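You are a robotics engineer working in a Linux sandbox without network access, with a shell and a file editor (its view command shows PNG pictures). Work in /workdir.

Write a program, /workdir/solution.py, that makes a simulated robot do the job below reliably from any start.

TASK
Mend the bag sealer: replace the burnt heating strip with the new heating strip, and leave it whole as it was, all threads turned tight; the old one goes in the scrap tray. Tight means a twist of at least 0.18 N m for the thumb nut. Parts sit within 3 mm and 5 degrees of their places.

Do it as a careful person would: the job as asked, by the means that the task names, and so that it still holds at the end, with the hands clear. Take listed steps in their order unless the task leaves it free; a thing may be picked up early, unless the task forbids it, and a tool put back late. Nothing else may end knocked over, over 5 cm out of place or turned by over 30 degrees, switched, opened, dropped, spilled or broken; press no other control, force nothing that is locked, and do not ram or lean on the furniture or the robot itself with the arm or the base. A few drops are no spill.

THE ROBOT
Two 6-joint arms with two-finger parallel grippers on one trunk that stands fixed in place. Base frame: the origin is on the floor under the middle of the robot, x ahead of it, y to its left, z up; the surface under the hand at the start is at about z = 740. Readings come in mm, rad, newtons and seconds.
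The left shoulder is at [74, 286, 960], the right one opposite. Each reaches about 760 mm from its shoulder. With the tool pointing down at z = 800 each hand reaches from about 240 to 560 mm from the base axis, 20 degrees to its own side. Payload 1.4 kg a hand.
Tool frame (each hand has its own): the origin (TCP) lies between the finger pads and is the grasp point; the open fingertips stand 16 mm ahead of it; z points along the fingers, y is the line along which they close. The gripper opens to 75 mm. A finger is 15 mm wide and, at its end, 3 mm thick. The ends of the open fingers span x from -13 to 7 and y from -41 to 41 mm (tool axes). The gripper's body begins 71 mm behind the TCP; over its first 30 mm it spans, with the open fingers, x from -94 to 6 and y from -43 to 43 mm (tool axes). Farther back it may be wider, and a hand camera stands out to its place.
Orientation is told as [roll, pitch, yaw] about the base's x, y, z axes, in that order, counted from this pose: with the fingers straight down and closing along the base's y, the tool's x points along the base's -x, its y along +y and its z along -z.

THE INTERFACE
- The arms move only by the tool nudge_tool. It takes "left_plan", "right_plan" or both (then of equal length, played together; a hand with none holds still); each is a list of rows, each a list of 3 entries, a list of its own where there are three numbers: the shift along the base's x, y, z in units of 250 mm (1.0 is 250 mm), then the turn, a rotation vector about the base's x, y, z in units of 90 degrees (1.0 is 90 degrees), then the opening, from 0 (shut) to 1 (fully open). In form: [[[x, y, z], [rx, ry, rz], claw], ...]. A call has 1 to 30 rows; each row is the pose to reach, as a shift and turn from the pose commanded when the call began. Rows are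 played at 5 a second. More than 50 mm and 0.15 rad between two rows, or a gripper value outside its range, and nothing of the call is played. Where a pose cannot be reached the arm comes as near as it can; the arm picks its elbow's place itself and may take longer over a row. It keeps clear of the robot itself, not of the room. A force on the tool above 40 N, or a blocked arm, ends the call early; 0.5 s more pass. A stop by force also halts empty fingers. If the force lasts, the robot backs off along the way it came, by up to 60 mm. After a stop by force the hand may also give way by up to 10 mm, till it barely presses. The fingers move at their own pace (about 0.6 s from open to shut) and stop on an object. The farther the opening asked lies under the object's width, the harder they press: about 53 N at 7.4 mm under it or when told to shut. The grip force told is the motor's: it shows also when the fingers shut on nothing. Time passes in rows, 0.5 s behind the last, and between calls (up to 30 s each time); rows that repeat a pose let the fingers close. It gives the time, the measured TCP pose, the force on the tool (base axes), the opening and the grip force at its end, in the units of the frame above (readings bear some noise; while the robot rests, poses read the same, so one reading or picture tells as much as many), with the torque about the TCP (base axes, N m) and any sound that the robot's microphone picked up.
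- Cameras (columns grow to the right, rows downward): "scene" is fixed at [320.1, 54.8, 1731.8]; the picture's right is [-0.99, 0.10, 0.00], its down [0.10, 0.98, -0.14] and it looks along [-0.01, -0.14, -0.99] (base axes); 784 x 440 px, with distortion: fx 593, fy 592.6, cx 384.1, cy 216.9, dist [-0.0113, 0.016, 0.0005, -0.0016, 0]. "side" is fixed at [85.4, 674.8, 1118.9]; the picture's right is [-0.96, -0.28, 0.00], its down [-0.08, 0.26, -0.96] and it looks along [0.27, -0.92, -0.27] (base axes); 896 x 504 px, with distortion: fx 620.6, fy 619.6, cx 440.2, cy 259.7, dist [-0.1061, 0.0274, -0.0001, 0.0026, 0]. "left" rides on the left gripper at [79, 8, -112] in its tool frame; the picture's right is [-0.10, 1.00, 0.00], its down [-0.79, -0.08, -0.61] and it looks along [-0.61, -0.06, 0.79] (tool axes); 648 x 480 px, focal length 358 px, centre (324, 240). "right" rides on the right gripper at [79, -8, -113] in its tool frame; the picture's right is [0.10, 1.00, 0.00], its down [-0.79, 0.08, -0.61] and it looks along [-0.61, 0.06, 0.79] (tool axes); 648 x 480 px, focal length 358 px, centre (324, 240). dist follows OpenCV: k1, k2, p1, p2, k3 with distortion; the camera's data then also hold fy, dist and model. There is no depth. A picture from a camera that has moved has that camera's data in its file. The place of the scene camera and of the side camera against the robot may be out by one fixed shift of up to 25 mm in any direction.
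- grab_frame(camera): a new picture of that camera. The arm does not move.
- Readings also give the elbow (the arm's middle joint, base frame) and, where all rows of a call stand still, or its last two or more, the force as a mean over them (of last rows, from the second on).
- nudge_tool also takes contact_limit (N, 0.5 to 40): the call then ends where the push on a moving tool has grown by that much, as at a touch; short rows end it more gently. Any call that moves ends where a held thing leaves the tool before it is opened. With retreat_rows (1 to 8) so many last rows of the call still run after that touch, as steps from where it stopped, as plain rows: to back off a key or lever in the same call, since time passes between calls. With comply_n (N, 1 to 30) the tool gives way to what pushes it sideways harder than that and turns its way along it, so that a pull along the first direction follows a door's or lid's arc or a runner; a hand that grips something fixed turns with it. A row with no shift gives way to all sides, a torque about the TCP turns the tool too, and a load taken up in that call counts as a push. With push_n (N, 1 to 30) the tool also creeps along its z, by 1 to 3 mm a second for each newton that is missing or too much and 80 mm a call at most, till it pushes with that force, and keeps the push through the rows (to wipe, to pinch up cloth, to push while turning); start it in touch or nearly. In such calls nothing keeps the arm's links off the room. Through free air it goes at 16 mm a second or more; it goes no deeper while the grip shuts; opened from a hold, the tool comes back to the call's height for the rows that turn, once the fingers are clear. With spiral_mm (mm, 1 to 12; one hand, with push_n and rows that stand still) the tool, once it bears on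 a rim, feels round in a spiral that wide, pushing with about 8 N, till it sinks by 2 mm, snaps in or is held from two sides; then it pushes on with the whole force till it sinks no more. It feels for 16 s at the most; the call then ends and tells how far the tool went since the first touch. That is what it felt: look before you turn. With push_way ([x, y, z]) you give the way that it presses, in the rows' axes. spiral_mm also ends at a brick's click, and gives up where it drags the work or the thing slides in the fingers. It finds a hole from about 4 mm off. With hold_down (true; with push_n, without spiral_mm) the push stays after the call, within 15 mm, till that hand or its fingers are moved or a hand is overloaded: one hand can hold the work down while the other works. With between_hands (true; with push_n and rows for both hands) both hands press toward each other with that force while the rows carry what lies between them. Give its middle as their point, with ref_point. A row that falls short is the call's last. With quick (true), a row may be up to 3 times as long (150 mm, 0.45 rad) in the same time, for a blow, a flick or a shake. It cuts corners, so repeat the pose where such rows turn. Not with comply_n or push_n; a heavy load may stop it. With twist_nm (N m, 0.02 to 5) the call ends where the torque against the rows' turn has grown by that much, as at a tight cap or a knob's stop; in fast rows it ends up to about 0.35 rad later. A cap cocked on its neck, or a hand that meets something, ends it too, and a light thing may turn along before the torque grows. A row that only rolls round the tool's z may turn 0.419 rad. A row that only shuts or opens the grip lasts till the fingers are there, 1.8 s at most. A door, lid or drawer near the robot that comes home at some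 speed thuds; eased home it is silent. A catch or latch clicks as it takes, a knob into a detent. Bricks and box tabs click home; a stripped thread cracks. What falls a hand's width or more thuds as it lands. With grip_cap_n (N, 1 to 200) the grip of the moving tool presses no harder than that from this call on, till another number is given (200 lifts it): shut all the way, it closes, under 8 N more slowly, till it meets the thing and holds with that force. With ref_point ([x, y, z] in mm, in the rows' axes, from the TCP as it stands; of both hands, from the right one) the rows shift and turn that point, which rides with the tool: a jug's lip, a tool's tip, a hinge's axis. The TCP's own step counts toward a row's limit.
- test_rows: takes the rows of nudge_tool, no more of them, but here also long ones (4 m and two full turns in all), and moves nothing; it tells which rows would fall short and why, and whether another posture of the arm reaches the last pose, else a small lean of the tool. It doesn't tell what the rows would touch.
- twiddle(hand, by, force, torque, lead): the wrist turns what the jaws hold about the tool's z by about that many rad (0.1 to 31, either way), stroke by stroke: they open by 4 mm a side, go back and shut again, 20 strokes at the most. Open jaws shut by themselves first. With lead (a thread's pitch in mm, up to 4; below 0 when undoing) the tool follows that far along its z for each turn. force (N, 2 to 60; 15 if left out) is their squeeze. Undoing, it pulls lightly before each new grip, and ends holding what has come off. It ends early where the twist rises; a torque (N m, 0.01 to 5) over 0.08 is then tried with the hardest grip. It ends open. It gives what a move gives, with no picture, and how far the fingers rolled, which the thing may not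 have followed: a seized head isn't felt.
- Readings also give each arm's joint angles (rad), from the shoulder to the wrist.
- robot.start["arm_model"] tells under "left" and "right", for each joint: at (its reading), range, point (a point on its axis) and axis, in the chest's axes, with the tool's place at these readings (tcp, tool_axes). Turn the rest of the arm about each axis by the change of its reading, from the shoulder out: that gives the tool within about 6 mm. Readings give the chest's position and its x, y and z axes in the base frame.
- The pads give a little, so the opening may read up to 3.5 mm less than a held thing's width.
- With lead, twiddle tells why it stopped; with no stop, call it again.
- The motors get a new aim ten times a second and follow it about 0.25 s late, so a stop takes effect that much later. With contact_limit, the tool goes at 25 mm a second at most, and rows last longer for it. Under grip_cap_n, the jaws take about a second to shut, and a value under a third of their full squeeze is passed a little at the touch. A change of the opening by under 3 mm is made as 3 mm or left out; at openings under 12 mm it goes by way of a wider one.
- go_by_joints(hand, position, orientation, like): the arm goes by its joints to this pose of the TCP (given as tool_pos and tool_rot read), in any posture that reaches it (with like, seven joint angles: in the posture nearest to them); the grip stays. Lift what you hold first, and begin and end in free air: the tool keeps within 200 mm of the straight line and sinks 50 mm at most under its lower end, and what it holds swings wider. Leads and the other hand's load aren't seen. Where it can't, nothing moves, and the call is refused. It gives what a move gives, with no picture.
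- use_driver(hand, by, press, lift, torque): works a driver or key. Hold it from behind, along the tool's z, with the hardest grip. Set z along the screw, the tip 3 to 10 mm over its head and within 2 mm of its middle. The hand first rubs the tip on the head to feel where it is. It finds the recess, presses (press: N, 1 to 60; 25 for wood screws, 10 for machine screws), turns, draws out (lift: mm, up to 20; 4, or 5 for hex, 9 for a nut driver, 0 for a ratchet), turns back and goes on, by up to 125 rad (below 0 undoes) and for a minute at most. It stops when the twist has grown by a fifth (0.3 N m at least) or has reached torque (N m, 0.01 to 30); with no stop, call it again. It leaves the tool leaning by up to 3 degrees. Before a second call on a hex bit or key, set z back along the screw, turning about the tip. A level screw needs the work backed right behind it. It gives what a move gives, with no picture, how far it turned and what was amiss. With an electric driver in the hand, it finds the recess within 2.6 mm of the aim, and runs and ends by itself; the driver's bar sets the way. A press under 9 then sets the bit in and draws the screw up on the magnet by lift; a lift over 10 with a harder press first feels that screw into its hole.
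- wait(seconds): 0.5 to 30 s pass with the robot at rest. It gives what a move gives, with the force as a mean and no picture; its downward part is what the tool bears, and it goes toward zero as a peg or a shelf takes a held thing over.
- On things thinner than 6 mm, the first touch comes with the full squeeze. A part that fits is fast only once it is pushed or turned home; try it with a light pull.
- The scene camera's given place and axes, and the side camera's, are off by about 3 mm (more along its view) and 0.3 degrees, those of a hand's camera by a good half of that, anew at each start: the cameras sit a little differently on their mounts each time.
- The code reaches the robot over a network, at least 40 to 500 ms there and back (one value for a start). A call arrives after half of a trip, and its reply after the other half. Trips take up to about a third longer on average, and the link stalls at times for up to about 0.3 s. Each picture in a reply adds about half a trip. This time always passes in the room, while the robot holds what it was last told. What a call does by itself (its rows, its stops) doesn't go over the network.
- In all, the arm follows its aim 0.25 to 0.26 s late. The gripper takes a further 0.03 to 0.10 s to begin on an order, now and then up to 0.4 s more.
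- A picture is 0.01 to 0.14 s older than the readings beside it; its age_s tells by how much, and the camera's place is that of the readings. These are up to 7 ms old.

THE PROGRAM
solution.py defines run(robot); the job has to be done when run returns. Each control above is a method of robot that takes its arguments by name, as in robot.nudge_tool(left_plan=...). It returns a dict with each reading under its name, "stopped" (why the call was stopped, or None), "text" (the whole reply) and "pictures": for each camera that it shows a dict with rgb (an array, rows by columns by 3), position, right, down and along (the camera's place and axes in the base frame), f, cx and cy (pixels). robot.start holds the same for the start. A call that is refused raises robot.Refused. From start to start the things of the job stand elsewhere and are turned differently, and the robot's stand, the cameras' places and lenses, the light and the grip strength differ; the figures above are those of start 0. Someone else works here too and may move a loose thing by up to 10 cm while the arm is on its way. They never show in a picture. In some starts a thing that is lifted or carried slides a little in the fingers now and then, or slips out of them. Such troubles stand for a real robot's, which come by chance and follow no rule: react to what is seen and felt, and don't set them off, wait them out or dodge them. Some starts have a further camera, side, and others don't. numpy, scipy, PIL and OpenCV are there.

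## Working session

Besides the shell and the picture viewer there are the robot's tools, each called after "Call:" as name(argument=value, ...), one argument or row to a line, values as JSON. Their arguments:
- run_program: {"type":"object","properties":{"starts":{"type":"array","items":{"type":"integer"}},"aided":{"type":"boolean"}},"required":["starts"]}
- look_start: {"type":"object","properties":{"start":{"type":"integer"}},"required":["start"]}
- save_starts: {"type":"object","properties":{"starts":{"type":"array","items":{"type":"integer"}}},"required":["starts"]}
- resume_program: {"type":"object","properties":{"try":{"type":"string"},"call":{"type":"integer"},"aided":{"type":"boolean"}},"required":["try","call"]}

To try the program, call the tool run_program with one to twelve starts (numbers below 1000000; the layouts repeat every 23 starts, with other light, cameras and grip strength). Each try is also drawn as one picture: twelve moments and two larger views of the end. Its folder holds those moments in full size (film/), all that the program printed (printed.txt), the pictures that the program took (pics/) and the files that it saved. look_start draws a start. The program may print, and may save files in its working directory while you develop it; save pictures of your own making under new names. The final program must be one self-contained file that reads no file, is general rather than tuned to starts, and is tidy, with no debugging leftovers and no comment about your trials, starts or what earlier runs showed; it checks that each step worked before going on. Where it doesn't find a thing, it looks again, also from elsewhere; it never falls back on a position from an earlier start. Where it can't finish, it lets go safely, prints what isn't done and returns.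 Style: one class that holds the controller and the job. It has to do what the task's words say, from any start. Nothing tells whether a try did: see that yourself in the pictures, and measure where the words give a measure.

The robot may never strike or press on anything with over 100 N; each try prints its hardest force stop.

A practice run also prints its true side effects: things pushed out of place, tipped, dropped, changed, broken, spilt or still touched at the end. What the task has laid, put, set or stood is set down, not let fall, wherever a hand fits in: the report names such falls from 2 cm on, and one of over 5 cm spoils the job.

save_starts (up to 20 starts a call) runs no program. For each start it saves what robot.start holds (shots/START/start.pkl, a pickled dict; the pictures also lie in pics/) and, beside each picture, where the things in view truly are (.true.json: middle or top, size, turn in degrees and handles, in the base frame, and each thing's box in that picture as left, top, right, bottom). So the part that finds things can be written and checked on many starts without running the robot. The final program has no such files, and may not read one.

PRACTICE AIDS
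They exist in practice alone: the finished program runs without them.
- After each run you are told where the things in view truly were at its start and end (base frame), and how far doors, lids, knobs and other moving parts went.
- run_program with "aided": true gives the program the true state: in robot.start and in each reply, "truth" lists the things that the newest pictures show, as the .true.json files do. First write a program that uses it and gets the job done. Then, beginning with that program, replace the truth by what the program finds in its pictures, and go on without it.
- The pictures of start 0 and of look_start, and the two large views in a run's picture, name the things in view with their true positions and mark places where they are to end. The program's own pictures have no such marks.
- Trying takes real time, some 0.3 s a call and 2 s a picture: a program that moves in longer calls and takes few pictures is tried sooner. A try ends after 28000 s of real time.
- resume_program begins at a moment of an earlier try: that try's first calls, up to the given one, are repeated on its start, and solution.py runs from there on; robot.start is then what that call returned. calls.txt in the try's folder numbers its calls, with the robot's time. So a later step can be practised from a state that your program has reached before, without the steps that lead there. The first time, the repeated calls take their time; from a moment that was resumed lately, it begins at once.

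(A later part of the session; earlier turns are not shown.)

```bash
cd /workdir && cat src/d_run.py src/z_dev.py src/b_arm.py build.sh res.sh
```

```text
    # ------------------------------------------------------------ the whole job

    def scrap(self):
        """Lay the burnt strip in the scrap tray."""
        self.put(self.fetch("old", self.ways_to_goal("old")).pose, "scrap")

    def is_scrapped(self):
        return "old" in self.lying and np.all(abs(at(inv(self.lying["scrap"]) @ self.lying["old"], PARTS["old"].hull)[:, :2]) < (162, 57))

    def steps_left(self):
        """What is still to do, in order, as (description, action)."""
        steps = [] if self.surveyed else [("find the things", self.survey)]
        if "old" in self.fitted:
            if "new" in self.lying and not self.way_to_take("new", self.ways_to_goal("new")):
                steps.append(("lay the new strip ready", lambda: self.park("new", self.ways_to_goal("new"))))
            steps += [(f"take the {name} nut off", partial(self.unscrew, name)) for name in NUTS if name in self.fitted]
            if "cover" in self.fitted:
                steps.append(("take the cover off", lambda: self.park("cover", self.ways_to_goal("cover"))))
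        if not self.is_scrapped():
            steps.append(("lay the burnt strip in the scrap tray", self.scrap))
        steps += [(f"fit the {PARTS[name].title}", partial(self.install, name))
                  for name in ("new", "cover") if name not in self.fitted or "old" in self.fitted]
        return steps + [(f"screw the {name} nut on", partial(self.screw_on, name)) for name in NUTS if name not in self.tight]

    def clear_hands(self):
        """Raise the hands out of the work; one that holds no loose part opens first."""
        for hand in SIDE:
            if at(self.tool(hand), TIP)[2] > TABLE + RAIL + 60:
                continue
            if self.held and self.held.hand == hand:
                self.go(hand, raised(self.tool(hand), HOVER), step=4.0)
            else:
                self.set_fingers(hand, max(self.opening[hand], self.state[f"{hand}_grip_width"] + 10))
                self.go(hand, raised(self.tool(hand), HOVER), step=10.0)

    def set_aside(self):
        """Put the held part down on a free spot."""
        held = self.held
        take = SimpleNamespace(hand=held.hand, grip=inv(held.pose), pose=self.tool(held.hand) @ held.pose)
        self.put(self.way_to_park(held.name, [take])[1])

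    def regroup(self):
        """After a setback, free the hands and find the things anew."""
        self.clear_hands()
        if self.held:
            self.look_over()
            self.set_aside()
        if self.surveyed:
            self.find_things()

    def run(self):
        """Work through the steps; after a setback regroup, and go on from the state that is found."""
        trouble = None
        for _ in range(50):
            try:
                if trouble:
                    self.regroup()
                if self.steps_left():
                    self.steps_left()[0][1]()
                trouble, self.tries = None, 0
                if not self.steps_left():
                    self.find_things()
                    if not self.steps_left():
                        print("The sealer is mended.")
                        return
            except Setback as setback:
                trouble, self.tries = setback, self.tries + 1
                print(f"Setback: {setback}.")
                if self.tries > 7:
                    break
        self.give_up()

    def give_up(self):
        for action in (self.clear_hands, lambda: self.held and self.set_aside(), self.go_home):
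            with suppress(Setback):
                action()
        print("Not done: " + "; ".join(description for description, _ in self.steps_left()) + ".")


def run(robot):
    Mender(robot).run()


# ================= DEV ONLY =================
import pickle as _pk, time as _tm, functools as _ft, os as _os, traceback as _tb
_log = open('log.txt', 'w'); _n = [0]; _M = [None]
np.set_printoptions(suppress=True, linewidth=200)
def L(*a):
    m = _M[0]
    print('%6.1f #%d' % (m.state['time'] if m else 0, _n[0]), *[np.round(x, 2) if isinstance(x, (np.ndarray, float, np.floating)) else x for x in a], file=_log, flush=True)
def pp(T): return '%s %s' % (T[:3, 3].round(1), (Rotation.from_matrix(T[:3, :3]).as_euler('xyz') / DEG).round(1))
def tw(T): return (twist(T) / (1, 1, 1, DEG, DEG, DEG)).round(2)
class _Rb:
    def __init__(s, r): s._r = r; s.start = r.start; s.Refused = r.Refused; s.truth = None
    def __getattr__(s, k):
        f = getattr(s._r, k)
        def g(**kw):
            _n[0] += 1; o = f(**kw)
            if o.get('truth'): s.truth = o['truth']
            if 'time' in o and k != 'grab_frame':
                h = 'left' if 'left_plan' in kw or kw.get('hand') == 'left' else 'right'
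                ex = [l[:200] for l in o['text'].split('\n') if not l.startswith(('left_', 'right_', 'chest', 'time', 'left joints', 'right joints'))]
                rows = kw.get(h + '_plan', [[[0] * 3, [0] * 3, 0]])
                print('%6.1f #%d   %s %s n%d d%s r%s %s -> %s F%s M%s w%.1f %.0fN %s' % (o['time'], _n[0], k[:5], h[0], len(rows), (np.array(rows[-1][0]) * 250).round(1), (np.array(rows[-1][1]) * 90).round(1),
                      {a: b for a, b in kw.items() if 'plan' not in a} or '', o[h + '_tool_pos'], o[h + '_force'], o[h + '_moment'], o[h + '_grip_width'], o[h + '_finger_force'], ex or ''), file=_log, flush=True)
            return o
        return g
_locate = locate; _k = [0]
def locate(view, model, guess, spread, about=(0, 0, 0), span=0, swing=0):
    f = _locate(view, model, guess, spread, about, span, swing); _k[0] += 1
    L('  locate', _k[0], model.__qualname__.split('.')[0], 'span', span, 'share', f.share, 'chg', f.change / (1, 1, 1, DEG, DEG, DEG), 'sd', np.sqrt(np.diag(f.doubt)) / (1, 1, 1, DEG, DEG, DEG))
    im = np.clip(view.rgb[..., ::-1] * 1.1, 0, 255).astype('u1'); im[view.blind > 0, 2] = np.maximum(im[view.blind > 0, 2], 70)
    for p, g, s in zip(f.pixels, f.good, f.shown):
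        if s: cv2.circle(im, (int(p[0] * 16), int(p[1] * 16)), 8, (0, 255, 0) if g else (0, 0, 255), -1, cv2.LINE_AA, 4)
    cv2.imwrite('fit%03d.jpg' % _k[0], im)
    return f
def _wrap(name):
    f = getattr(Mender, name)
    @_ft.wraps(f)
    def g(self, *a, **kw):
        if not name.startswith('see'): L('>', name, *[x for x in a if isinstance(x, str)])
        t = _tm.process_time()
        try: r = f(self, *a, **kw)
        except Setback as e:
            if not hasattr(e, 'seen'): L('!! SETBACK', name, e); e.seen = 1
            raise
        if name == 'see_sealer' and 0: L('   belief', self.belief[:12] / DEG, self.belief[12:] / (1, 1, DEG), 'resid', tw(inv(self.sealer()) @ r))
        if name == 'see_held': L('   held', pp(self.held.pose))
        if name == 'plan_turning': L('   plan', r.hand, 'lean', np.arccos(-r.grip[2, 2]) / DEG, r.low / DEG, r.high / DEG)
        if name == 'way_to_park': L('   spot', r[0].hand, pp(r[1]), 'cpu', _tm.process_time() - t)
        if name == 'find_things': L('   shift', self.shift, 'mount', self.mount['left'], self.mount['right'], {k: pp(v) for k, v in self.lying.items()})
        if name in _CK:
            self._t = self.state['time']; _pk.dump({k: v for k, v in vars(self).items() if k not in ('robot', 'state')}, open('ck%d.pkl' % _n[0], 'wb')); L('CHECKPOINT', name, _n[0])
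        return r
    setattr(Mender, name, g)
_CK = ('survey', 'unscrew', 'put', 'install', 'screw_on', 'lift', 'start_nut', 'regroup')
for _x in _CK + ('see_sealer', 'see_held', 'plan_turning', 'way_to_park', 'approach', 'park', 'fetch', 'regroup', 'takes_twist', 'onto_stud', 'check_seat', 'find_things', 'set_aside'):
    if hasattr(Mender, _x): _wrap(_x)
_RESUME = None; _TODO = None
def run(robot):
    r = _Rb(robot)
    if _RESUME:
        import glob
        def dist(f):
            d = _pk.load(open(f, 'rb'))
            return sum(np.linalg.norm(d['sent'][h][:3, 3] - robot.start[h + '_tool_pos']) for h in SIDE) + (abs(d['_t'] - robot.start['time']) * 10 if '_t' in d else 0)
        f = min([f for pat in _RESUME for f in glob.glob('/workdir/runs/' + pat + '.pkl')], key=dist); print('resume', f[14:], round(dist(f), 1))
        m = Mender.__new__(Mender); m.__dict__.update(_pk.load(open(f, 'rb'))); m.robot, m.state = r, robot.start; _n[0] = int(f.split('ck')[-1][:-4])
    else: m = Mender(r)
    _M[0] = m
    try: (_TODO or Mender.run)(m)
    except Exception as e:
        _tb.print_exc(file=_log); _log.flush(); print('EXC', repr(e)[:300])
    print('cpu %.0f' % _tm.process_time())


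# ---------------------------------------------------------------- the arms

SIDE = {"left": 1, "right": -1}
TIP = np.array([2.0, 0.0, 16.0])          # the middle between the fingertips, in the tool frame
DOWN = np.diag([-1.0, 1.0, -1.0])
BODY = [(np.eye(4), (-200, -600, 600), (160, 600, 839))] + [
    (frame((60, 300 * side, 0)), (-50, -60, 0), (70, 60, 1020)) for side in (1, -1)]


def hand_pose(tip, yaw, lean=0.0, tilt=0.0):
    """The tool with its fingertips at a point; they lean away from the camera and tilt sideways (degrees)."""
    axes = turn([0, 0, yaw]) @ turn([tilt * DEG, 0, 0]) @ turn([0, -lean * DEG, 0]) @ DOWN
    return frame(tip, axes) @ frame(-TIP)


def raised(pose, height):
    return frame(height * UP) @ pose


def step_to(start, goal):
    """The shift and the turn, along and about the base's axes, from one pose to another."""
    return np.r_[goal[:3, 3] - start[:3, 3], turn_of(goal[:3, :3] @ start[:3, :3].T)]


def stepped(pose, step):
    return frame(pose[:3, 3] + step[:3], turn(step[3:]) @ pose[:3, :3])


def between(start, goal, pace=35.0):
    """Poses on the straight way from one pose to another."""
    step = step_to(start, goal)
    count = max(1, int(np.ceil(max(np.linalg.norm(step[:3]) / pace, np.linalg.norm(step[3:]) / 0.13))))
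    return [stepped(start, step * i / count) for i in range(1, count + 1)]


def linkage(hand, pose):
    """The arm at a tool pose: a point on each joint's axis, the axes, and about how many mm it keeps off its limits."""
    x, z = pose[:3, 0], pose[:3, 2]
    base, wrist = np.array([60.0, 300 * SIDE[hand], 960]), at(pose, (-43.8, 0, -166.4))
    out, across, _ = turn([0, 0, np.arctan2(*(wrist - base)[1::-1])]).T
    pitch = np.arctan2(z @ out, z[2]) % (2 * np.pi)
    shoulder, crook = base + 20 * out, wrist - 74 * (np.sin(pitch) * out + np.cos(pitch) * UP)
    stretch = np.linalg.norm(crook - shoulder)
    knee = np.arccos(np.clip((stretch ** 2 - 264 ** 2 - 252.2 ** 2) / (2 * 264 * 252.2), -1, 1))
    upper = (np.arctan2((crook - shoulder) @ out, crook[2] - 960)
             - np.arctan2(252.2 * np.sin(knee), 264 + 252.2 * np.cos(knee)))
    elbow = shoulder + 264 * (np.sin(upper) * out + np.cos(upper) * UP)
    sway = np.cos(pitch) * out - np.sin(pitch) * UP
    roll = np.arctan2(-sway @ pose[:3, 1], sway @ x)
    ease = min(503 - stretch, 200 * (2.7 - knee), 200 * (1.46 - abs(pitch - upper - knee - 0.24)), 200 * (1.97 - abs(roll)))
    return np.array([base, shoulder, elbow, crook, wrist, wrist]), np.array([UP, across, across, across, sway, z]), ease


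def bend(hand, pose, offsets):
    """What takes a pose as the motors read it to the true one, when the joints are off by these angles."""
    points, axes, _ = linkage(hand, pose)
    whole = np.eye(4)
    for point, axis, angle in zip(points, axes, offsets):
        swing = turn(axis * angle)
        whole = whole @ frame(point - swing @ point, swing)
    return whole


def arm_balls(hand, pose, opening):
    """Balls (x, y, z, radius) that fill the hand and the arm."""
    finger = np.array([(2, -2, 10, 5), (0, 4, -12, 9), (-25, 2, -14, 7), (0, 12, -32, 11), (-48, 5, -32, 9),
                       (0, 21, -52, 13), (-45, 14, -55, 13), (-84, 6, -55, 12)], float) + (0, opening / 2, 0, 0)
    half = np.vstack([finger, (0, 31, -80, 18), (-84, 31, -80, 18)])
    balls = np.vstack([half, half * (1, -1, 1, 1), (79, 0, -112, 34), (35, 0, -112, 15), (-44, 0, -110, 40)])
    balls[:, :3] = at(pose, balls[:, :3])
    (_, _, elbow, crook, wrist, _), axes, _ = linkage(hand, pose)
    links = [wrist, wrist - 45 * axes[4], crook - 25 * axes[4]] + [crook + (elbow - crook) * k for k in (0, 0.25, 0.5, 0.75)]
    return np.vstack([balls, np.column_stack([links, np.full(len(links), 42.0)])])


def gap(balls, blocks):
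    """The least distance between balls and blocks (pose, low corner, high corner); one for each set of balls."""
    least = np.inf
    for pose, low, high in blocks:
        local = at(inv(pose), balls[..., :3])
        out = np.maximum(low - local, local - high)
        apart = np.linalg.norm(np.maximum(out, 0), axis=-1) + np.minimum(out.max(-1), 0) - balls[..., 3]
        least = np.minimum(least, apart.min(-1))
    return least
#!/bin/bash
# build.sh [final | extra.py]
cd /workdir
cat src/a_vision.py src/b_arm.py src/c_job.py src/d_run.py > solution.py
if [ "$1" != final ]; then cat src/z_dev.py $1 >> solution.py; fi
python -m py_compile solution.py
#!/bin/bash
# res.sh "'015_start4/ck149', ..." 'python body using m'   -> builds solution.py for resume_program
cd /workdir
{ echo "_RESUME = [$1]"; echo "def _TODO(m):"; echo "$2" | sed 's/^/    /'; } > /tmp/extra.py
./build.sh /tmp/extra.py
```

```bash
cd /workdir && cat src/a_vision.py
```

```text
"""Replace the heating strip of an impulse bag sealer with two soft arms.

Poses are 4 x 4 matrices in the base frame, in mm. A part's own frame lies in the
middle of its top face, x along the part; the sealer's lies on its rail, x away from
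the hinge.
"""
from contextlib import suppress
from functools import partial
from itertools import chain, product
from types import SimpleNamespace

import cv2
import numpy as np
from scipy.spatial.transform import Rotation

DEG = np.pi / 180
UP = np.array([0.0, 0.0, 1.0])

# Sizes of the things.
TABLE = 740.0
RAIL = 77.0                  # the sealer's rail over the table
STUD_X, STUD_TOP = 108.0, 22.0
PITCH, THREAD = 0.8, 5.2     # a nut comes off its thread this high over its seat

# Weights of red, green, blue and the brightest of them that are higher inside an edge than outside it.
METAL, BLUE, BRASS, BROWN = (1, 0, -0.5, 0), (-1, 0, 1, 0), (0.5, 0.5, -1, 0), (1, 0, -1, 0)
CREAM, RIBBON, EYELET, DARK = (1, 0.3, -1, 0), (-1, -0.3, 1, 0), (0, 0, -1, 0), (0, 0, 0, -1)


# ---------------------------------------------------------------- geometry

def turn(vector):
    return cv2.Rodrigues(np.array(vector, float))[0]


def turn_of(matrix):
    return Rotation.from_matrix(matrix).as_rotvec()


def frame(point=(0, 0, 0), axes=None):
    pose = np.eye(4)
    pose[:3, 3] = point
    if axes is not None:
        pose[:3, :3] = axes
    return pose


def flat(point, yaw):
    return frame(point, turn([0, 0, yaw]))


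def inv(pose):
    return frame(-pose[:3, :3].T @ pose[:3, 3], pose[:3, :3].T)


def at(pose, points):
    return np.asarray(points, float) @ pose[:3, :3].T + pose[:3, 3]


def twist(pose):
    return np.r_[pose[:3, 3], turn_of(pose[:3, :3])]


def yaw_of(pose):
    return np.arctan2(pose[1, 0], pose[0, 0])


def level(pose, about):
    """The level pose that agrees with a slightly tilted one at a point of its own."""
    return flat(at(pose, about), yaw_of(pose)) @ frame(np.negative(about))


def wrap(angle):
    return (angle + np.pi) % (2 * np.pi) - np.pi


def ramp(value, low, high):
    return np.clip((value - low) / (high - low), 0, 1).astype(np.float32)


def box(xs, ys, zs):
    return np.array([(x, y, z) for x in xs for y in ys for z in zs], float)


def drum(x, radius, zs):
    return np.array([(x + radius * np.cos(a), radius * np.sin(a), z)
                     for a in np.arange(12) * 30 * DEG for z in zs])


# ---------------------------------------------------------------- pictures

def make_view(picture):
    """A picture with its colour cast and brightness evened out, and its camera."""
    rgb = np.asarray(picture["rgb"], np.float32)
    some = rgb[::4, ::4].reshape(-1, 3)
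    some = some[(np.ptp(some, axis=1) < 0.25 * some.max(1)) & (some.max(1) < 245)]
    grey = np.median(some[some.sum(1) >= np.median(some.sum(1))], axis=0)
    rgb = cv2.GaussianBlur(rgb * (160 / grey).astype(np.float32), (0, 0), 0.7)
    axes = np.column_stack([picture["right"], picture["down"], picture["along"]])
    return SimpleNamespace(
        rgb=rgb, tones=np.dstack([rgb, rgb.max(-1)]),
        pose=frame(picture["position"], Rotation.from_matrix(axes).as_matrix()),
        focal=np.array([picture["f"], picture.get("fy", picture["f"])]),
        centre=np.array([picture["cx"], picture["cy"]]) - 0.5,
        dist=picture.get("dist"), blind=np.pad(np.zeros(np.subtract(rgb.shape[:2], 12), np.uint8), 6, constant_values=1))


def project(view, points):
    local = at(inv(view.pose), points)
    xy = local[..., :2] / np.maximum(local[..., 2:], 1.0)
    if view.dist is not None:
        k1, k2, p1, p2, k3 = view.dist
        xy = np.clip(xy, -1.3, 1.3)
        x, y, r2 = xy[..., 0], xy[..., 1], (xy ** 2).sum(-1)
        gain = 1 + k1 * r2 + k2 * r2 ** 2 + k3 * r2 ** 3
        xy = np.stack([x * gain + 2 * p1 * x * y + p2 * (r2 + 2 * x * x),
                       y * gain + 2 * p2 * x * y + p1 * (r2 + 2 * y * y)], -1)
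    return view.centre + view.focal * xy


def sample(image, pixels, outside=0, how=cv2.INTER_LINEAR):
    pixels = np.clip(pixels, -99, 9999).astype(np.float32)
    return cv2.remap(image, pixels[..., 0], pixels[..., 1], how, borderValue=(outside,) * 4)


def covered(mask, pixels, outside=True):
    return sample(mask, pixels, int(outside), cv2.INTER_NEAREST) > 0


def shade(view, hulls, margin=2):
    """The pixels that the given convex bodies cover."""
    mask = np.zeros_like(view.blind)
    for points in hulls:
        corners = np.clip(project(view, points), -9999, 9999).round().astype(np.int32)
        cv2.fillConvexPoly(mask, cv2.convexHull(corners), 1)
    return cv2.dilate(mask, np.ones((2 * margin + 1,) * 2, np.uint8))


def finger_hulls(width):
    """Points around each finger and the gripper's body, in the tool frame."""
    finger = np.array([(7, 0, 16), (-3, 0, 16), (7, 3, 16), (-3, 3, 16), (-55, 0, -32), (-55, 14, -32),
                       (7, 0, -60), (7, 38, -58), (7, 30, -36), (-60, 0, -60), (-60, 38, -58)], float)
    finger[:, 1] += width / 2
    return [finger, finger * (1, -1, 1), box((-94, 8), (-62, 62), (-90, -60))]


def colours(rgb):
    """How much each pixel looks like each material, from 0 to 1."""
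    r, g, b = np.moveaxis(rgb, -1, 0)
    red, yellow, light = (r - g) / (r + 10), (g - b) / (g + 10), (r + g + b) / 3
    grey = ramp(np.ptp(rgb, axis=-1) / (light + 25), 0.34, 0.22)
    return dict(
        blue=ramp((b - r) / (b + 10), 0.22, 0.42) * ramp(b - g, 0, 10),
        red=ramp(red, 0.36, 0.48),
        green=ramp((g - r) / (g + 10), 0.2, 0.35) * ramp(g - b, 0, 10),
        brown=ramp(red, 0.08, 0.16) * ramp(red, 0.48, 0.4) * ramp(yellow, 0.08, 0.18),
        brass=ramp(yellow, 0.1, 0.3) * ramp(red, 0.3, 0.22) * ramp(red, -0.08, 0.0),
        cream=ramp(light / (cv2.blur(light, (11, 11)) + 1), 1.0, 1.2) * ramp(light, 100, 130) * grey,
        dark=ramp(light, 125, 90) * grey,
        table=ramp(light, 80, 110) * grey)


def top_view(view, height, middle, half, cell):
    """The level plane at that height seen from above: places, colours, and what is seen."""
    xs, ys = (m + np.arange(-h, h + 1e-6, cell) for m, h in zip(middle, np.broadcast_to(half, 2)))
    places = np.stack([*np.meshgrid(xs, ys, indexing="ij"), np.full((len(xs), len(ys)), height)], -1)
    pixels = project(view, places)
    return places, colours(sample(view.rgb, pixels)), ~covered(view.blind, pixels)


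def distinct(tried, about, apart):
    """Of many (score, pose), the best three poses that don't lie together."""
    best = []
    for _, pose in sorted(tried, key=lambda entry: -entry[0]):
        if len(best) < 3 and all(np.linalg.norm(at(pose, about) - at(other, about)) > apart for other in best):
            best.append(pose)
    return best


def search(view, pattern, height, middle, half, yaws):
    """The few places where a flat pattern fits well, the best one first."""
    cell, size = pattern.cell, pattern.size // pattern.cell * pattern.cell
    places, maps, seen = top_view(view, height, middle[:2], np.add(half, size), cell)
    seen = seen.astype(np.float32)
    u, v = np.meshgrid(*[np.arange(-size, size + 1e-6, cell)] * 2, indexing="ij")
    tried = []
    for yaw in yaws:
        x, y = u * np.cos(yaw) + v * np.sin(yaw), v * np.cos(yaw) - u * np.sin(yaw)
        score = 0
        for name, weight, zone in pattern.zones:
            inside = zone(x, y).astype(np.float32)
            there, shown = (cv2.matchTemplate(image, inside / inside.sum(), cv2.TM_CCORR) for image in (maps[name] * seen, seen))
            score = score + weight * (there + 0.1 * (weight < 0)) / (shown + 0.1) * 1.1
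        for _ in range(3):
            i, j = np.unravel_index(score.argmax(), score.shape)
            tried.append((score[i, j], flat(places[i + len(u) // 2, j + len(u) // 2], yaw)))
            score[max(i - 15, 0):i + 15, max(j - 15, 0):j + 15] = -1
    return distinct([entry for entry in tried if entry[0] > 0.3], (0, 0, 0), 20)


def patch(a, b, x0=0):
    return lambda x, y: (abs(x - x0) <= a) & (abs(y) <= b)


def disc(radius):
    return lambda x, y: np.hypot(x, y) <= radius


def border(inner, outer):
    return lambda x, y: outer(x, y) & ~inner(x, y)


def slab(colour, a, b, rim, cell):
    """The pattern of a rectangle of one colour. A pattern's zones are (colour, weight, which x, y)."""
    return SimpleNamespace(cell=cell, size=np.hypot(a, b) + 2 * rim, zones=[
        (colour, 1, patch(a, b)), (colour, -0.7, border(patch(a, b + cell), patch(a, b + rim))),
        (colour, -0.3, border(patch(a + cell, b), patch(a + 2 * rim, b)))])


PATTERNS = dict(
    sealer=SimpleNamespace(cell=4, size=190, zones=[
        ("blue", 0.7, border(patch(140, 17), patch(130, 32))), ("blue", 0.3, patch(28, 25, -157)),
        ("blue", -0.7, patch(126, 15)), ("blue", -0.3, patch(12, 40, 152))]),
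    spares=slab("green", 160, 55, 16, 4), scrap=slab("red", 160, 55, 16, 4),
    new=slab("cream", 118, 6, 12, 2.5), old=slab("dark", 118, 6, 12, 2.5), cover=slab("brown", 92, 11, 12, 3),
    nut=SimpleNamespace(cell=1.5, size=30, zones=[
        ("dark", 0.7, border(disc(7), disc(12))), ("brass", 0.3, disc(5)), ("dark", -0.8, border(disc(19), disc(28)))]))


# ---------------------------------------------------------------- models of edges
#
# An edge sample is (point, tangent, colour, radius of a rounded edge). Seen from the camera, the
# inside lies on the left of the tangent. A model takes the camera's place in the thing's frame
# and lists (edge samples, convex bodies that may hide them).

def line(start, end, colour, step=3.0, radius=0.0):
    start, end = np.array(start, float), np.array(end, float)
    length = np.linalg.norm(end - start)
    count = max(2, int(length / step))
    return np.array([[*start + (end - start) * (i + 0.5) / count, *(end - start) / length, *colour, radius]
                     for i in range(count)])


def outline(a, b, z, colour):
    return np.vstack([line((1 - a, -b, z), (a - 1, -b, z), colour), line((a, 0.7 - b, z), (a, b - 0.7, z), colour, 1.3),
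                      line((a - 1, b, z), (1 - a, b, z), colour), line((-a, b - 0.7, z), (-a, 0.7 - b, z), colour, 1.3)])


def ring(x, z, radius, colour, count=24):
    return np.array([[x + radius * np.cos(a), radius * np.sin(a), z, -np.sin(a), np.cos(a), 0, *colour, 0]
                     for a in np.arange(count) * 2 * np.pi / count])


def silhouette(edges, eye, depth):
    """The edges of a top face, with those whose wall the camera sees moved to the wall's foot."""
    edges = edges.copy()
    edges[np.cross(edges[:, 3:6], eye - edges[:, :3])[:, 2] < 0, 2] -= depth
    return edges


def nut_model(eye):
    return [(np.vstack([ring(0, 0.4, 5.3, BRASS), ring(0, 0.4, 2.6, DARK, 12),
                        silhouette(ring(0, 0, 12.7, DARK, 36), eye, 14)]), [])]


def new_strip_model(eye):
    return [(np.vstack([outline(118, 7.04, 0, CREAM), outline(100, 1.85, 0.1, RIBBON),
                        *[ring(x, 0.1, 6.1, EYELET) for x in (-STUD_X, STUD_X)]]), [])]


def old_strip_model(eye):
    return [(np.vstack([silhouette(outline(118, 7, 0, DARK), eye, 9),
                        *[ring(x, 0.1, 6, BRASS) for x in (-STUD_X, STUD_X)]]), [])]


def cover_model(eye):
    return [(outline(92.7, 11.56, 0.3, BROWN), [])]


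def sealer_model(bar, nuts, untouched):
    """bar: the part that lies uppermost on the rail, if any; nuts: the top of each end's nut, or None.

    The cover has play on its studs, so its edges count only while it is untouched.
    """
    def model(eye):
        hiding = [drum(end * STUD_X, 13.5, (top - 14, top)) if top else drum(end * STUD_X, 3, (0, STUD_TOP))
                  for end, top in nuts.items()]
        groups = [(outline(92.7, 11.56, 12.3, BROWN), hiding)] if bar == "cover" and untouched else []
        foot = {None: 0, "cover": 12}.get(bar, 9)
        for end, top in nuts.items():
            low, high = (end * STUD_X, 0, foot + 1.5), (end * STUD_X, 0, STUD_TOP - 1)
            groups.append((ring(end * STUD_X, top + 0.4, 5.3, BRASS) if top else
                           np.vstack([line(low, high, BRASS, 1.2, 2.35), line(high, low, BRASS, 1.2, 2.35)]), []))
        if bar:
            hiding = hiding + [box((-123, 123), (-12.5, 12.5) if bar == "cover" else (-7.5, 7.5), (1, foot))]
        rims = [line((-150 if side < 0 else 120, 36.5 * side, -8), (120 if side < 0 else -150, 36.5 * side, -8), BLUE, 5, 6)
                for side in (-1, 1) if eye[1] * side < 42]
        if eye[0] < 130:
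            rims.append(line((126, -32, -8), (126, 32, -8), BLUE, 4, 6))
        return groups + [(outline(126, 17, 0, METAL), hiding),
                         (np.vstack(rims), hiding + [box((-195, -150), (-30, 30), (0, 50))])]
    return model


def finger_model(width):
    y = width / 2
    sides = [((-4, y, 15), (-18.4, y, -1), 1.2), ((7, y + 5.2, -1), (7, y + 2.6, 13), 1.2),
             ((7, y + 2.2, 13.9), (7, y + 0.4, 13.9), 0.4)]
    edges = [line(*np.multiply((start, end), (1, side, 1))[::side], DARK, step)
             for start, end, step in sides for side in (1, -1)]
    return lambda eye: [(np.vstack(edges), [])]


# ---------------------------------------------------------------- fitting a model to a picture

def lay_out(view, model, pose):
    """A model's edge samples in the picture: pixels, outward normals and which ones can be seen."""
    groups = model(at(inv(pose), view.pose[:3, 3]))
    edges = np.vstack([group for group, _ in groups])
    points = at(pose, edges[:, :3])
    pixels = project(view, points)
    along = project(view, points + 0.5 * edges[:, 3:6] @ pose[:3, :3].T) - pixels
    normal = along[:, ::-1] * (-1, 1) / (np.linalg.norm(along, axis=1, keepdims=True) + 1e-9)
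    bulge = normal * edges[:, 10:] * view.focal[0] / np.maximum(at(inv(view.pose), points)[:, 2:], 1.0)
    pixels, first, free = pixels + bulge, 0, []
    for group, hulls in groups:
        mask = shade(view, [at(pose, hull) for hull in hulls])
        free.append(~covered(mask, pixels[None, first:first + len(group)], False)[0])
        first += len(group)
    return SimpleNamespace(points=edges[:, :3], colours=edges[:, 6:10], pixels=pixels, normal=normal, bulge=bulge,
                           free=np.concatenate(free), ends=abs(edges[:, 3]) < 0.9)


def balance(found, shown, ends):
    """The share of the visible edges that were found, the long ones and the ends counting alike."""
    return sum((found * shown * kind).sum(-1) / ((shown * kind).sum(-1) + 3) for kind in (ends, ~ends)) / 2


def hunt(view, model, guess, span, swing, about):
    """The best few places of a model on a grid of shifts and turns in its own plane."""
    edges = lay_out(view, model, guess)
    step = max(1.2, np.linalg.norm(at(guess, about) - view.pose[:3, 3]) / view.focal[0] * 3, span / 20)
    shifts = np.arange(-(span // step), span // step + 1) * step
    grid = np.array([(x, y, 0) for x in shifts for y in shifts])
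    soft = cv2.GaussianBlur(view.tones, (0, 0), 1.3)
    slopes = [cv2.Sobel(soft, cv2.CV_32F, *order, scale=1 / 8) for order in ((1, 0), (0, 1))]
    tried = []
    for yaw in np.arange(-swing, swing + 0.1, 1.0) * DEG:
        pose = guess @ frame(about, turn([0, 0, yaw])) @ frame(-about)
        pixels = project(view, at(pose, edges.points + grid[:, None])) + edges.bulge
        fall = -sum((sample(slope, pixels) * edges.colours).sum(-1) * edges.normal[:, k] for k, slope in enumerate(slopes))
        scores = balance(ramp(fall, 1, 6), edges.free & ~covered(view.blind, pixels), edges.ends)
        tried += [(scores[i], pose @ frame(grid[i])) for i in np.argsort(-scores)[:12]]
    return distinct(tried, about, 3)


def find_edges(view, edges, reach):
    """How far along its normal each sample's edge lies in the picture, and how sharp it is."""
    steps = np.arange(-reach - 1.5, reach + 1.6, 0.5)
    across = edges.pixels[:, None] + edges.normal[:, None] * steps[:, None]
    along = edges.normal[:, None, ::-1] * (1, -1)
    profile = sum(sample(view.tones, across + k * along, how=cv2.INTER_CUBIC) for k in (-1, 0, 1)) / 3
    value = (profile * edges.colours[:, None]).sum(-1)
    fall, steps = value[:, :-2] - value[:, 2:], steps[1:-1]
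    peak = 1 + np.argmax((fall * np.exp(-0.3 * (steps / reach) ** 2))[:, 1:-1], axis=1)
    before, top, after = (fall[np.arange(len(peak)), peak + k] for k in (-1, 0, 1))
    offset = steps[peak] + 0.25 * np.clip((before - after) / np.minimum(before - 2 * top + after, -1e-6), -2, 2)
    return offset, np.where(top >= np.maximum(before, after) - 0.3, top, 0)


def fit(view, model, guess, spread, about, start, reaches=(6, 4, 3, 2, 2)):
    """Move a model from start till its edges lie on the picture's, held to guess as spread says."""
    def moved(change):
        return guess @ frame(about + change[:3], turn(change[3:])) @ frame(-about)

    def across(change):
        return (project(view, at(moved(change), edges.points)) * edges.normal).sum(1)

    spread = np.array(spread) * (1, 1, 1, DEG, DEG, DEG)
    change = twist(frame(-about) @ inv(guess) @ start @ frame(about))
    for reach in reaches:
        edges = lay_out(view, model, moved(change))
        offset, sharp = find_edges(view, edges, reach)
        shown = edges.free & ~covered(view.blind, edges.pixels[None])[0]
        now = across(change)
        slopes = np.column_stack([(across(change + 1e-4 * e) - now) / 1e-4 for e in np.eye(6)])
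        for softness in (0.6, 0.3, 0.2, 0.2):
            miss = across(change) - now - offset
            weight = shown * ramp(sharp, 3, 10) / (1 + (miss / (softness * reach)) ** 2) ** 2 / (0.3 * reach) ** 2
            stiffness = slopes.T @ (slopes * weight[:, None]) + np.diag(spread ** -2)
            change = change - np.linalg.solve(stiffness, slopes.T @ (weight * miss) + change / spread ** 2)
    good = shown & (sharp > 4) & (abs(miss) < 0.9)
    return SimpleNamespace(pose=moved(change), share=balance(good, shown, edges.ends), doubt=np.linalg.inv(stiffness),
                           pixels=edges.pixels, good=good, shown=shown, miss=miss, sharp=sharp, change=change)


def locate(view, model, guess, spread, about=(0, 0, 0), span=0, swing=0):
    """Find a model near a guess.

    spread: how far the guess may be off along and about its own axes (mm and degrees, turning
    about the given point); span and swing: how far to search for it in its plane.
    """
    about = np.array(about, float)
    starts = [guess] + (hunt(view, model, guess, span, swing, about) if span else [])
    return max((fit(view, model, guess, spread, about, start) for start in starts), key=lambda found: found.share)
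```

```bash
cd /workdir && cat sb.sh lg.sh && W=260 ./sb.sh 028_start29 "slipped\|missed" 30 4 1
```

```text
#!/bin/bash
# sb.sh run pattern before after : log lines round the first setback that matches
n=$(grep -n "SETBACK.*$2" runs/$1/log.txt | head -${5:-1} | tail -1 | cut -d: -f1)
sed -n "$((n>$3?n-$3:1)),$((n+$4))p" runs/$1/log.txt | grep -vE "${X:-NOTHING}" | sed -E 's/ +/ /g; s/sd \[.*//; s/\.0([],])/\1/g; s/nudge //; s/.contact_limit.: 15/cl/; s/ \[.stops so far: [0-9]+.\]//' | cut -c1-${W:-175}
#!/bin/bash
# lg.sh run pattern-from nlines [filter]
awk -v s="$2" '{n=$2; sub("#","",n); if (n+0>=s+0) print}' runs/$1/log.txt | grep -vE "${4:-NOTHING}" | sed -E 's/ +/ /g; s/sd \[.*//; s/\.0([],])/\1/g' | cut -c1-${W:-190} | head -$3
 685.3 #279 > plan_turning rear
 685.3 #279 plan right lean 0.0 -35.93 94.07
 685.3 #279 > fetch rear
 685.3 #279 > approach rear
 689.7 #280 l n17 d[-267. 387.7 119. ] r[-6. 25.6 25.1] -> [229.1, 401.2, 996.8] F[-1.1, -0.6, -0.7] M[0.03, 0.03, 0.02] w36.7 0N 
 694.7 #281 r n21 d[ 126.1 285.7 -202. ] r[ -2.9 0.4 111. ] -> [371.8, -51.4, 788.8] F[-0.5, 0.3, -0.3] M[-0.02, 0.04, -0.04] w43.4 0N 
 694.7 #282 locate 65 nut_model span 8 share 0.9 chg [-2.47 0.36 1. -0.07 -0.08 -0. ] 
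 696.2 #283 r n2 d[ 3.8 -3.1 -6.7] r[-0. 0.1 0.3] -> [375.4, -54.8, 781.7] F[-0.7, -0.8, -0.1] M[-0.01, 0.01, -0.01] w43.4 0N 
 698.2 #284 r n6 d[ 0.2 0.2 -18.8] r[ 0.1 -0.1 0.1] {cl} -> [377.5, -52.5, 764.9] F[0.1, -0.5, 1.2] M[-0.01, 0.03, 0.04] w43.4 0N 
 699.7 #285 r n3 d[ 0. 0. -0.] r[ 0. -0. 0.] -> [378.3, -53.9, 765.7] F[0.3, -0.5, 1] M[-0.02, 0.02, -0.01] w23.8 54N 
 699.7 #285 > lift
 702.2 #286 r n9 d[ 2.4 0.4 30.6] r[0.2 0. 0.1] -> [378.7, -55.1, 792.1] F[-1.1, -1.2, 0.1] M[0.07, -0.02, 0] w23.8 54N 
 702.2 #286 CHECKPOINT lift 286
 702.2 #286 > start_nut rear
 707.5 #287 r n22 d[ 66.5 -138.6 87.9] r[ 2.9 0.4 -97.8] -> [447.2, -192.6, 885.1] F[-0.2, 0, 0.4] M[0.01, 0, -0.01] w23.8 54N 
 707.5 #288 locate 66 nut_model span 3.0 share 0.85 chg [-1.98 0.16 0.23 0.04 -0.06 0. ] 
 707.5 #288 locate 67 nut_model span 12 share 0.85 chg [-2.21 0.15 0.6 0.14 -0.13 0. ] 
 707.5 #288 held [2.5 0.2 7.8] [-179.9 -0.2 -179.9]
 707.5 #288 locate 68 sealer_model span 8 share 0.9 chg [-2.03 -0.37 -0.58 0. 0.26 -0.06] 
 707.5 #288 > onto_stud
 709.8 #289 r n5 d[ -0.2 -2.2 -10.9] r[0.1 0.8 0. ] -> [446.6, -194.9, 873.8] F[-0.3, -0.4, -0.1] M[0.01, -0.01, -0.01] w23.8 54N 
 711.1 #290 r n3 d[ 0.2 0. -3.8] r[-0.1 -0.1 0.1] -> [446.8, -194.4, 870.3] F[0.4, 0.1, -0.1] M[-0.02, -0.02, 0.01] w23.8 54N 
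 712.4 #291 r n3 d[ 0.1 -0.2 -3.1] r[-0.1 -0. -0. ] -> [447.4, -194.3, 866.2] F[0.6, 0.2, -0.2] M[0, -0.03, 0.03] w23.8 54N 
 713.5 #292 r n2 d[-0.1 -0.2 -2.6] r[-0.1 -0. -0. ] -> [446.4, -194.9, 861.7] F[0.9, 0.7, 0] M[0.01, 0.03, 0.02] w23.8 54N 
 713.5 #292 above 0 [ 0.62 0.21 -10.06]
 715.2 #293 r n4 d[ 0.3 0.1 -9. ] r[ 0.4 -0. -0.1] -> [448, -195, 855.5] F[3.3, 0.9, 1.4] M[-0.16, 0.1, 0] w23.8 54N 
 715.2 #293 peck [-0.93 0.2 -3.83]
 716.5 #294 r n3 d[ 0. 0. -5.] r[-0. -0. -0.] -> [447.9, -194.5, 854.8] F[0.9, 1.2, 4] M[-0.35, 0.01, 0] w23.8 54N 
 716.5 #294 down [-0.82 -0.3 -3.14]
 720.2 #295 r n18 d[-3.4 1.3 1.9] r[-3. -0.3 79.9] {'quick': False} -> [450.8, -176, 853.6] F[0.3, 0.3, -1.1] M[0.02, 0.01, -0.04] w0.0 41N ['stopped in row 14 (right hand): the held thing left the tool; the commanded pose is now the measured one']
 720.2 #295 !! SETBACK start_nut the rear nut slipped out of the fingers
 720.2 #295 > regroup
 720.2 #295 > regroup
 721.8 #296 r n3 d[ 0. 0. -0.] r[-0. -0. -0.] -> [449.7, -176.9, 853.4] F[-0.7, 0.3, 0.1] M[0.04, -0.03, 0] w10.0 0N 
 723.3 #297 r n4 d[-1.3 -1. 27.8] r[-0.1 0.3 0. ] -> [444.9, -179.4, 877.9] F[0.3, 0.2, -1] M[0.05, 0.02, 0] w10.0 0N 
```

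```bash
cd /workdir && ls runs/028_start29/ | head -50 && sed -n 290,297p runs/028_start29/calls.txt | cut -c1-1500 && grep -n "> unscrew" runs/028_start29/log.txt && W=200 ./lg.sh 028_start29 75 30 locate
```

```text
calls.txt
ck123.pkl
ck129.pkl
ck137.pkl
ck144.pkl
ck153.pkl
ck162.pkl
ck181.pkl
ck189.pkl
ck214.pkl
ck221.pkl
ck23.pkl
ck234.pkl
ck279.pkl
ck286.pkl
ck72.pkl
film
film.png
fit001.jpg
fit002.jpg
fit003.jpg
fit004.jpg
fit005.jpg
fit006.jpg
fit007.jpg
fit008.jpg
fit009.jpg
fit010.jpg
fit011.jpg
fit012.jpg
fit013.jpg
fit014.jpg
fit015.jpg
fit016.jpg
fit017.jpg
fit018.jpg
fit019.jpg
fit020.jpg
fit021.jpg
fit022.jpg
fit023.jpg
fit024.jpg
fit025.jpg
fit026.jpg
fit027.jpg
fit028.jpg
fit029.jpg
fit030.jpg
fit031.jpg
fit032.jpg
290 711.1 s nudge_tool
291 712.4 s nudge_tool
292 713.5 s nudge_tool
293 715.2 s nudge_tool
294 716.5 s nudge_tool
295 720.2 s nudge_tool
296 721.8 s nudge_tool
297 723.3 s nudge_tool
25:  34.2 #23 > unscrew front
87: 183.9 #72 > unscrew rear
 196.2 #75 nudge r n17 d[ 203.3 139.8 -105.2] r[ 0.5 -0.2 14.1] -> [445.1, -194, 881.3] F[1.3, 0, 0] M[0, -0.01, 0] w49.0 0N 
 198.1 #77 nudge r n3 d[ 0.4 -1. -13.7] r[-0.2 0.1 0.1] -> [446, -196.6, 869.1] F[-0.2, 0.8, -0.1] M[0, 0, -0.03] w49.0 0N 
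 200.0 #78 nudge r n6 d[ -0.2 0.9 -19.8] r[-0.1 0.2 0.3] {'contact_limit': 15} -> [446, -196.4, 849.7] F[-0.4, 0.3, -0.7] M[-0.02, 0.01, 0] w49.0 0N 
 202.2 #79 nudge r n6 d[ 1.3 -1.8 0.3] r[ 1.9 0.1 -50. ] {'quick': True} -> [445.6, -198.9, 845.1] F[0, -0.5, 0.5] M[0.04, -0.03, 0.03] w37.1 0N 
 205.7 #80 nudge r n13 d[-3.4 2.5 2.8] r[ -4.1 -1.2 129.6] {'quick': True} -> [443.3, -195.7, 848.1] F[-0.5, 1.1, -0.5] M[-0.13, -0.39, -0.02] w23.9 52N 
 209.2 #81 nudge r n13 d[ 3.9 -1.6 -1. ] r[ 5. 0.6 -129.9] {'quick': True} -> [446.5, -197.9, 847.8] F[0.8, 0.1, 0.5] M[-0.01, -0.02, 0.01] w36.9 0N 
 212.7 #82 nudge r n13 d[-3.8 2.1 1.9] r[ -5.4 -0.6 129.8] {'quick': True} -> [443.5, -195.8, 850.6] F[2.4, 2.4, -0.1] M[-0.16, 0.19, -0.1] w24.4 53N 
 216.3 #83 nudge r n13 d[ 3.9 -1.6 -1. ] r[ 5. 0.6 -129.9] {'quick': True} -> [446.5, -197, 847.2] F[0.3, 1.2, -0.6] M[-0.02, 0.02, -0.02] w37.4 0N 
 219.8 #84 nudge r n13 d[-3.8 1.7 2.2] r[ -5. -0.7 130. ] {'quick': True} -> [443.6, -195.9, 849.6] F[1, 0.8, -0.4] M[-0.08, 0.05, -0.02] w24.1 53N 
 223.5 #85 nudge r n13 d[ 3.9 -1.6 -1. ] r[ 5. 0.6 -129.9] {'quick': True} -> [446, -197, 849.7] F[-1.2, -0.6, 0.4] M[0.01, -0.02, 0.03] w37.1 0N 
 227.0 #86 nudge r n13 d[-3.5 1.7 1.3] r[ -5. -0.5 129.7] {'quick': True} -> [443.5, -196, 851.6] F[-1.9, 0, -0.1] M[-0.04, -0.47, -0.03] w23.9 53N 
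 230.6 #87 nudge r n13 d[ 3.9 -1.6 -1. ] r[ 5. 0.6 -129.9] {'quick': True} -> [447.8, -196.7, 848.6] F[0.5, -0.3, -0.1] M[0.05, 0.02, 0.02] w36.9 0N 
 234.1 #88 nudge r n13 d[-4.3 1.6 1.9] r[ -5.2 -0.6 130. ] {'quick': True} -> [443.3, -195.3, 850.8] F[-2, 1.1, -0.4] M[-0.02, -0.51, -0.02] w24.3 54N 
 237.6 #89 nudge r n13 d[ 3.9 -1.6 -1. ] r[ 5. 0.6 -129.9] {'quick': True} -> [447.1, -196.7, 850.6] F[-0.2, -1, -0.6] M[0, 0.02, 0] w37.3 0N 
 241.3 #90 nudge r n13 d[-4. 1.6 1.1] r[ -5.2 -0.5 129.6] {'quick': True} -> [443.1, -195, 853.1] F[0.5, 0.7, 1.2] M[-0.07, 0.09, -0.03] w24.2 53N 
 244.8 #91 nudge r n13 d[ 3.9 -1.6 -1. ] r[ 5. 0.6 -129.9] {'quick': True} -> [447, -197.8, 850] F[0.5, -0.9, -0.7] M[0.01, 0.02, -0.01] w37.2 0N 
 248.3 #92 nudge r n13 d[-4. 2.1 1.5] r[ -4.9 -0.5 130.2] {'quick': True} -> [443.7, -196.2, 851.9] F[-0.8, 1.3, 1.7] M[-0.03, -0.31, -0.01] w23.8 54N 
 251.8 #93 nudge r n13 d[ 3.9 -1.6 -1. ] r[ 5. 0.6 -129.9] {'quick': True} -> [445.5, -196.8, 851.5] F[-0.4, -0.1, -0.5] M[-0.02, 0.02, -0.01] w36.8 0N 
 255.4 #94 nudge r n13 d[-3.3 1.6 1. ] r[ -5.2 -0.8 129.9] {'quick': True} -> [443.5, -196.2, 854] F[0.2, 1.2, 1.4] M[-0.02, 0.01, -0.01] w24.2 54N 
 258.9 #95 nudge r n13 d[ 3.9 -1.6 -1. ] r[ 5. 0.6 -129.9] {'quick': True} -> [447.7, -197.2, 850.5] F[0.3, 0.2, 0] M[0.01, 0.02, 0] w37.2 0N 
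 262.4 #96 nudge r n13 d[-4.3 1.8 1.6] r[ -5.1 -0.6 129.9] {'quick': True} -> [443.3, -195.3, 852.6] F[-0.6, 0.1, 1.4] M[0.04, -0.39, 0] w24.3 54N 
 266.0 #97 nudge r n13 d[ 3.9 -1.6 -1. ] r[ 5. 0.6 -129.9] {'quick': True} -> [447, -196.8, 851.2] F[0.6, 0, -0.2] M[0.04, 0.03, 0.01] w37.3 0N 
 269.5 #98 nudge r n13 d[-4. 1.6 1.4] r[ -4.7 -0.5 129.8] {'quick': True} -> [443.5, -195.4, 853.3] F[0.7, -0.2, 0.9] M[-0.05, 0.05, 0.01] w23.8 53N 
 272.8 #99 nudge r n13 d[ 3.9 -1.6 -1. ] r[ 5. 0.6 -129.9] {'quick': True} -> [446.7, -196.1, 851.7] F[0, 0.8, -0.2] M[-0.02, 0.02, -0.04] w36.8 0N 
 276.3 #100 nudge r n13 d[-3.9 1.3 1.3] r[ -5.2 -0.6 130.2] {'quick': True} -> [443.3, -195.7, 854.1] F[0.2, 0.2, 0.5] M[0.01, 0.02, -0.04] w24.2 54N 
 279.9 #101 nudge r n13 d[ 3.9 -1.6 -1. ] r[ 5. 0.6 -129.9] {'quick': True} -> [446.7, -196.8, 851.7] F[1, -0.2, 1.1] M[0.06, 0.01, -0.03] w37.2 0N 
 283.4 #102 nudge r n13 d[-3.9 1.6 1.4] r[ -5. -0.7 129.7] {'quick': True} -> [443.4, -196.2, 853.7] F[-0.1, 0.3, 0.2] M[0.01, 0, -0.02] w24.3 54N 
 286.7 #103 nudge r n13 d[ 3.9 -1.6 -1. ] r[ 5. 0.6 -129.9] {'quick': True} -> [446.7, -196.4, 852.1] F[-0.1, 0.5, -0.9] M[0, -0.03, 0] w37.3 0N 
 290.2 #104 nudge r n13 d[-3.9 1.4 1.4] r[ -4.9 -0.7 129.9] {'quick': True} -> [443.3, -196.5, 854.2] F[0.6, 0.9, -1] M[-0.12, 0.07, -0.07] w23.9 53N 
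 293.8 #105 nudge r n13 d[ 3.9 -1.6 -1. ] r[ 5. 0.6 -129.9] {'quick': True} -> [447.4, -197.9, 853.1] F[0.4, 0, -1.2] M[0.05, 0.02, 0] w36.9 0N 
```

```bash
cd /workdir && cp solution.py /tmp/sol_keep.py && cat > solution.py <<'EOF'
import numpy as np
def run(robot):
    s = robot.start
    print(s['right_tool_pos'], s['right_tool_rot'], s['right_force'], s['right_moment'], s['right_grip_width'])
    robot.grab_frame(camera='right')
    for i in range(9):
        d = np.array([-3.4, 1.3, 1.9]) / 8 / 250; r = np.array([-3, -0.3, 79.9]) / 8 / 90
        s = robot.nudge_tool(right_plan=[[(d/2).tolist(), (r/2).tolist(), 0], [d.tolist(), r.tolist(), 0]])
        print(s['right_tool_pos'], np.degrees(s['right_tool_rot']).round(1), s['right_force'], s['right_moment'], s['right_grip_width'], s['stopped'])
        if i % 2 == 1 or s['stopped']: robot.grab_frame(camera='right')
        if s['stopped']: break
EOF
```

```text
(no output)
```

Call:
resume_program(
  try="028_start29",
  call=294,
)

```text
start 29: the program ran to its end; ended at 725 s after 10 calls; force stops 0; side effects: none; picture: runs/029_start29/film.png
truly, at the start (base frame, mm): bag sealer middle [460.0, -120.0, 803.0], turned -104.0 degrees; new heating strip middle [254.0, -145.0, 748.0], turned 95.0 degrees; strip cover middle [471.0, -94.0, 823.0], turned -104.0 degrees; thumb nut middle [497.0, 11.0, 836.0], turned -104.0 degrees; thumb nut middle [445.0, -199.0, 836.0], turned -104.0 degrees; burnt heating strip middle [471.0, -94.0, 821.0], turned -104.0 degrees; scrap tray top [438.0, 143.0, 744.0], turned -180.0 degrees; sealer arm middle [398.0, -387.0, 958.0], turned to 140.0 degrees (shut 0.0, open 140.0); spares tray middle [281.0, -122.0, 748.0], turned -84.0 degrees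; scrap tray middle [438.0, 143.0, 748.0], turned -180.0 degrees
truly, at the end (base frame, mm): bag sealer middle [460.0, -120.0, 803.0], turned -104.0 degrees; new heating strip middle [471.0, -94.0, 821.0], turned 76.0 degrees; strip cover middle [471.0, -94.0, 823.0], turned -104.0 degrees; thumb nut middle [496.0, 11.0, 836.0], turned 163.0 degrees; thumb nut middle [445.0, -199.0, 841.0], turned -155.0 degrees; burnt heating strip middle [423.0, 130.0, 748.0], turned -178.0 degrees; scrap tray top [438.0, 143.0, 744.0], turned -180.0 degrees; spares tray middle [281.0, -122.0, 748.0], turned -84.0 degrees; sealer arm middle [398.0, -387.0, 958.0], turned to 140.0 degrees (shut 0.0, open 140.0); bag sealer leaflet middle [722.0, -174.0, 873.0], turned -100.0 degrees; scrap tray middle [438.0, 143.0, 748.0], turned -180.0 degrees
truly, parts that move: sealer arm turns from 0 (shut) to 140 (open) degrees: 140 at the start, 140 to 140 on the way, 140 at the end
[447.7, -194.6, 854.7] [-0.008, -0.043, 0.223] [0.8, 0.2, 4.5] [-0.35, 0.03, 0.01] 23.8
[447.6, -192.5, 855.3] [-0.4 -3.  19.2] [3.3, 1.4, 3.5] [-0.16, 0.15, -0.44] 23.7 None
[448.6, -191.6, 855.2] [-0.8 -3.5 28.2] [2.1, 1.1, 3.4] [-0.03, 0.16, -0.6] 24.1 None
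[449.5, -190.2, 855.5] [-1.2 -3.8 40.2] [1.4, 3.7, 3.1] [-0.14, 0.06, -0.35] 23.4 None
[450.3, -186.9, 856.0] [-2.  -4.4 51.6] [-1.2, 1.2, 1.3] [0.06, -0.05, -0.06] 21.1 None
[449.2, -185.6, 856.5] [-2.2 -3.6 61.7] [2.4, 3.0, 3.5] [-0.03, 0.18, -0.22] 20.8 None
[452.1, -176.1, 853.6] [-3.1 -5.1 73.1] [-0.2, -0.5, 0.0] [0.03, 0.03, 0.0] 0.0 stopped in row 2 (right hand): the held thing left the tool; the commanded pose is now the measured one
```

```bash
cd /workdir && cat > solution.py <<'EOF'
import numpy as np
def run(robot):
    s = robot.start
    for i in range(5):
        d = np.array([1.3, -1.8, 0]) / 5 / 250; r = np.array([1.9, 0.1, -50]) / 5 / 90
        s = robot.nudge_tool(right_plan=[[(d/2).tolist(), (r/2).tolist(), 0], [d.tolist(), r.tolist(), 0]])
        print(s['right_tool_pos'], np.degrees(s['right_tool_rot']).round(1), s['right_force'], s['right_moment'], s['right_grip_width'], s['stopped'])
    for i in range(3):
        s = robot.nudge_tool(right_plan=[[[0, 0, k * 2 / 250], [0, 0, 0], 0] for k in (1, 2, 3, 4, 4)])
        print(s['right_tool_pos'], np.degrees(s['right_tool_rot']).round(1), s['right_force'], s['right_moment'], s['right_grip_width'], s['stopped'])
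EOF
for r in runs/028_*; do echo -n "$r: "; awk '/> screw_on/{n=0;z=0} /   stroke/{n++; if ($4+0==0) z++; f=$4} /CHECKPOINT screw_on/{printf "[n=%d zero=%d f=%s] ", n, z, f}' $r/log.txt; grep " plan " $r/log.txt | tail -2 | awk '{printf "%s %s %s..%s; ", $4,$6,$7,$8}'; echo; done
```

```text
runs/028_start23: [n=17 zero=0 f=0.2] [n=22 zero=0 f=0.34] left 25.0 -99.44..25.56; right 10.0 -47.99..47.01; 
runs/028_start24: [n=15 zero=0 f=0.31] [n=16 zero=0 f=0.29] left 15.0 -98.37..39.14; right 0.0 -29.76..100.24; 
runs/028_start25: [n=15 zero=0 f=0.31] [n=21 zero=0 f=0.31] left 15.0 -100.54..36.97; right 10.0 -40.42..59.58; 
runs/028_start26: [n=16 zero=0 f=0.1] [n=21 zero=0 f=0.31] left 20.0 -104.86..30.14; right 10.0 -51.89..48.11; 
runs/028_start27: [n=15 zero=0 f=0.31] [n=16 zero=0 f=0.29] left 15.0 -96.66..40.85; right 0.0 -25.17..104.83; 
runs/028_start28: [n=15 zero=0 f=0.31] [n=21 zero=0 f=0.31] left 15.0 -97.91..39.6; right 10.0 -40.94..59.06; 
runs/028_start29: [n=16 zero=0 f=0.29] left 25.0 -99.34..30.66; right 0.0 -35.93..94.07; 
runs/028_start30: [n=15 zero=0 f=0.31] [n=21 zero=0 f=0.31] right 15.0 -42.11..95.4; right 10.0 -66.22..33.78; 
runs/028_start31: left 15.0 -98.88..38.63; right 15.0 -57.76..72.24; 
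runs/028_start32: 
```

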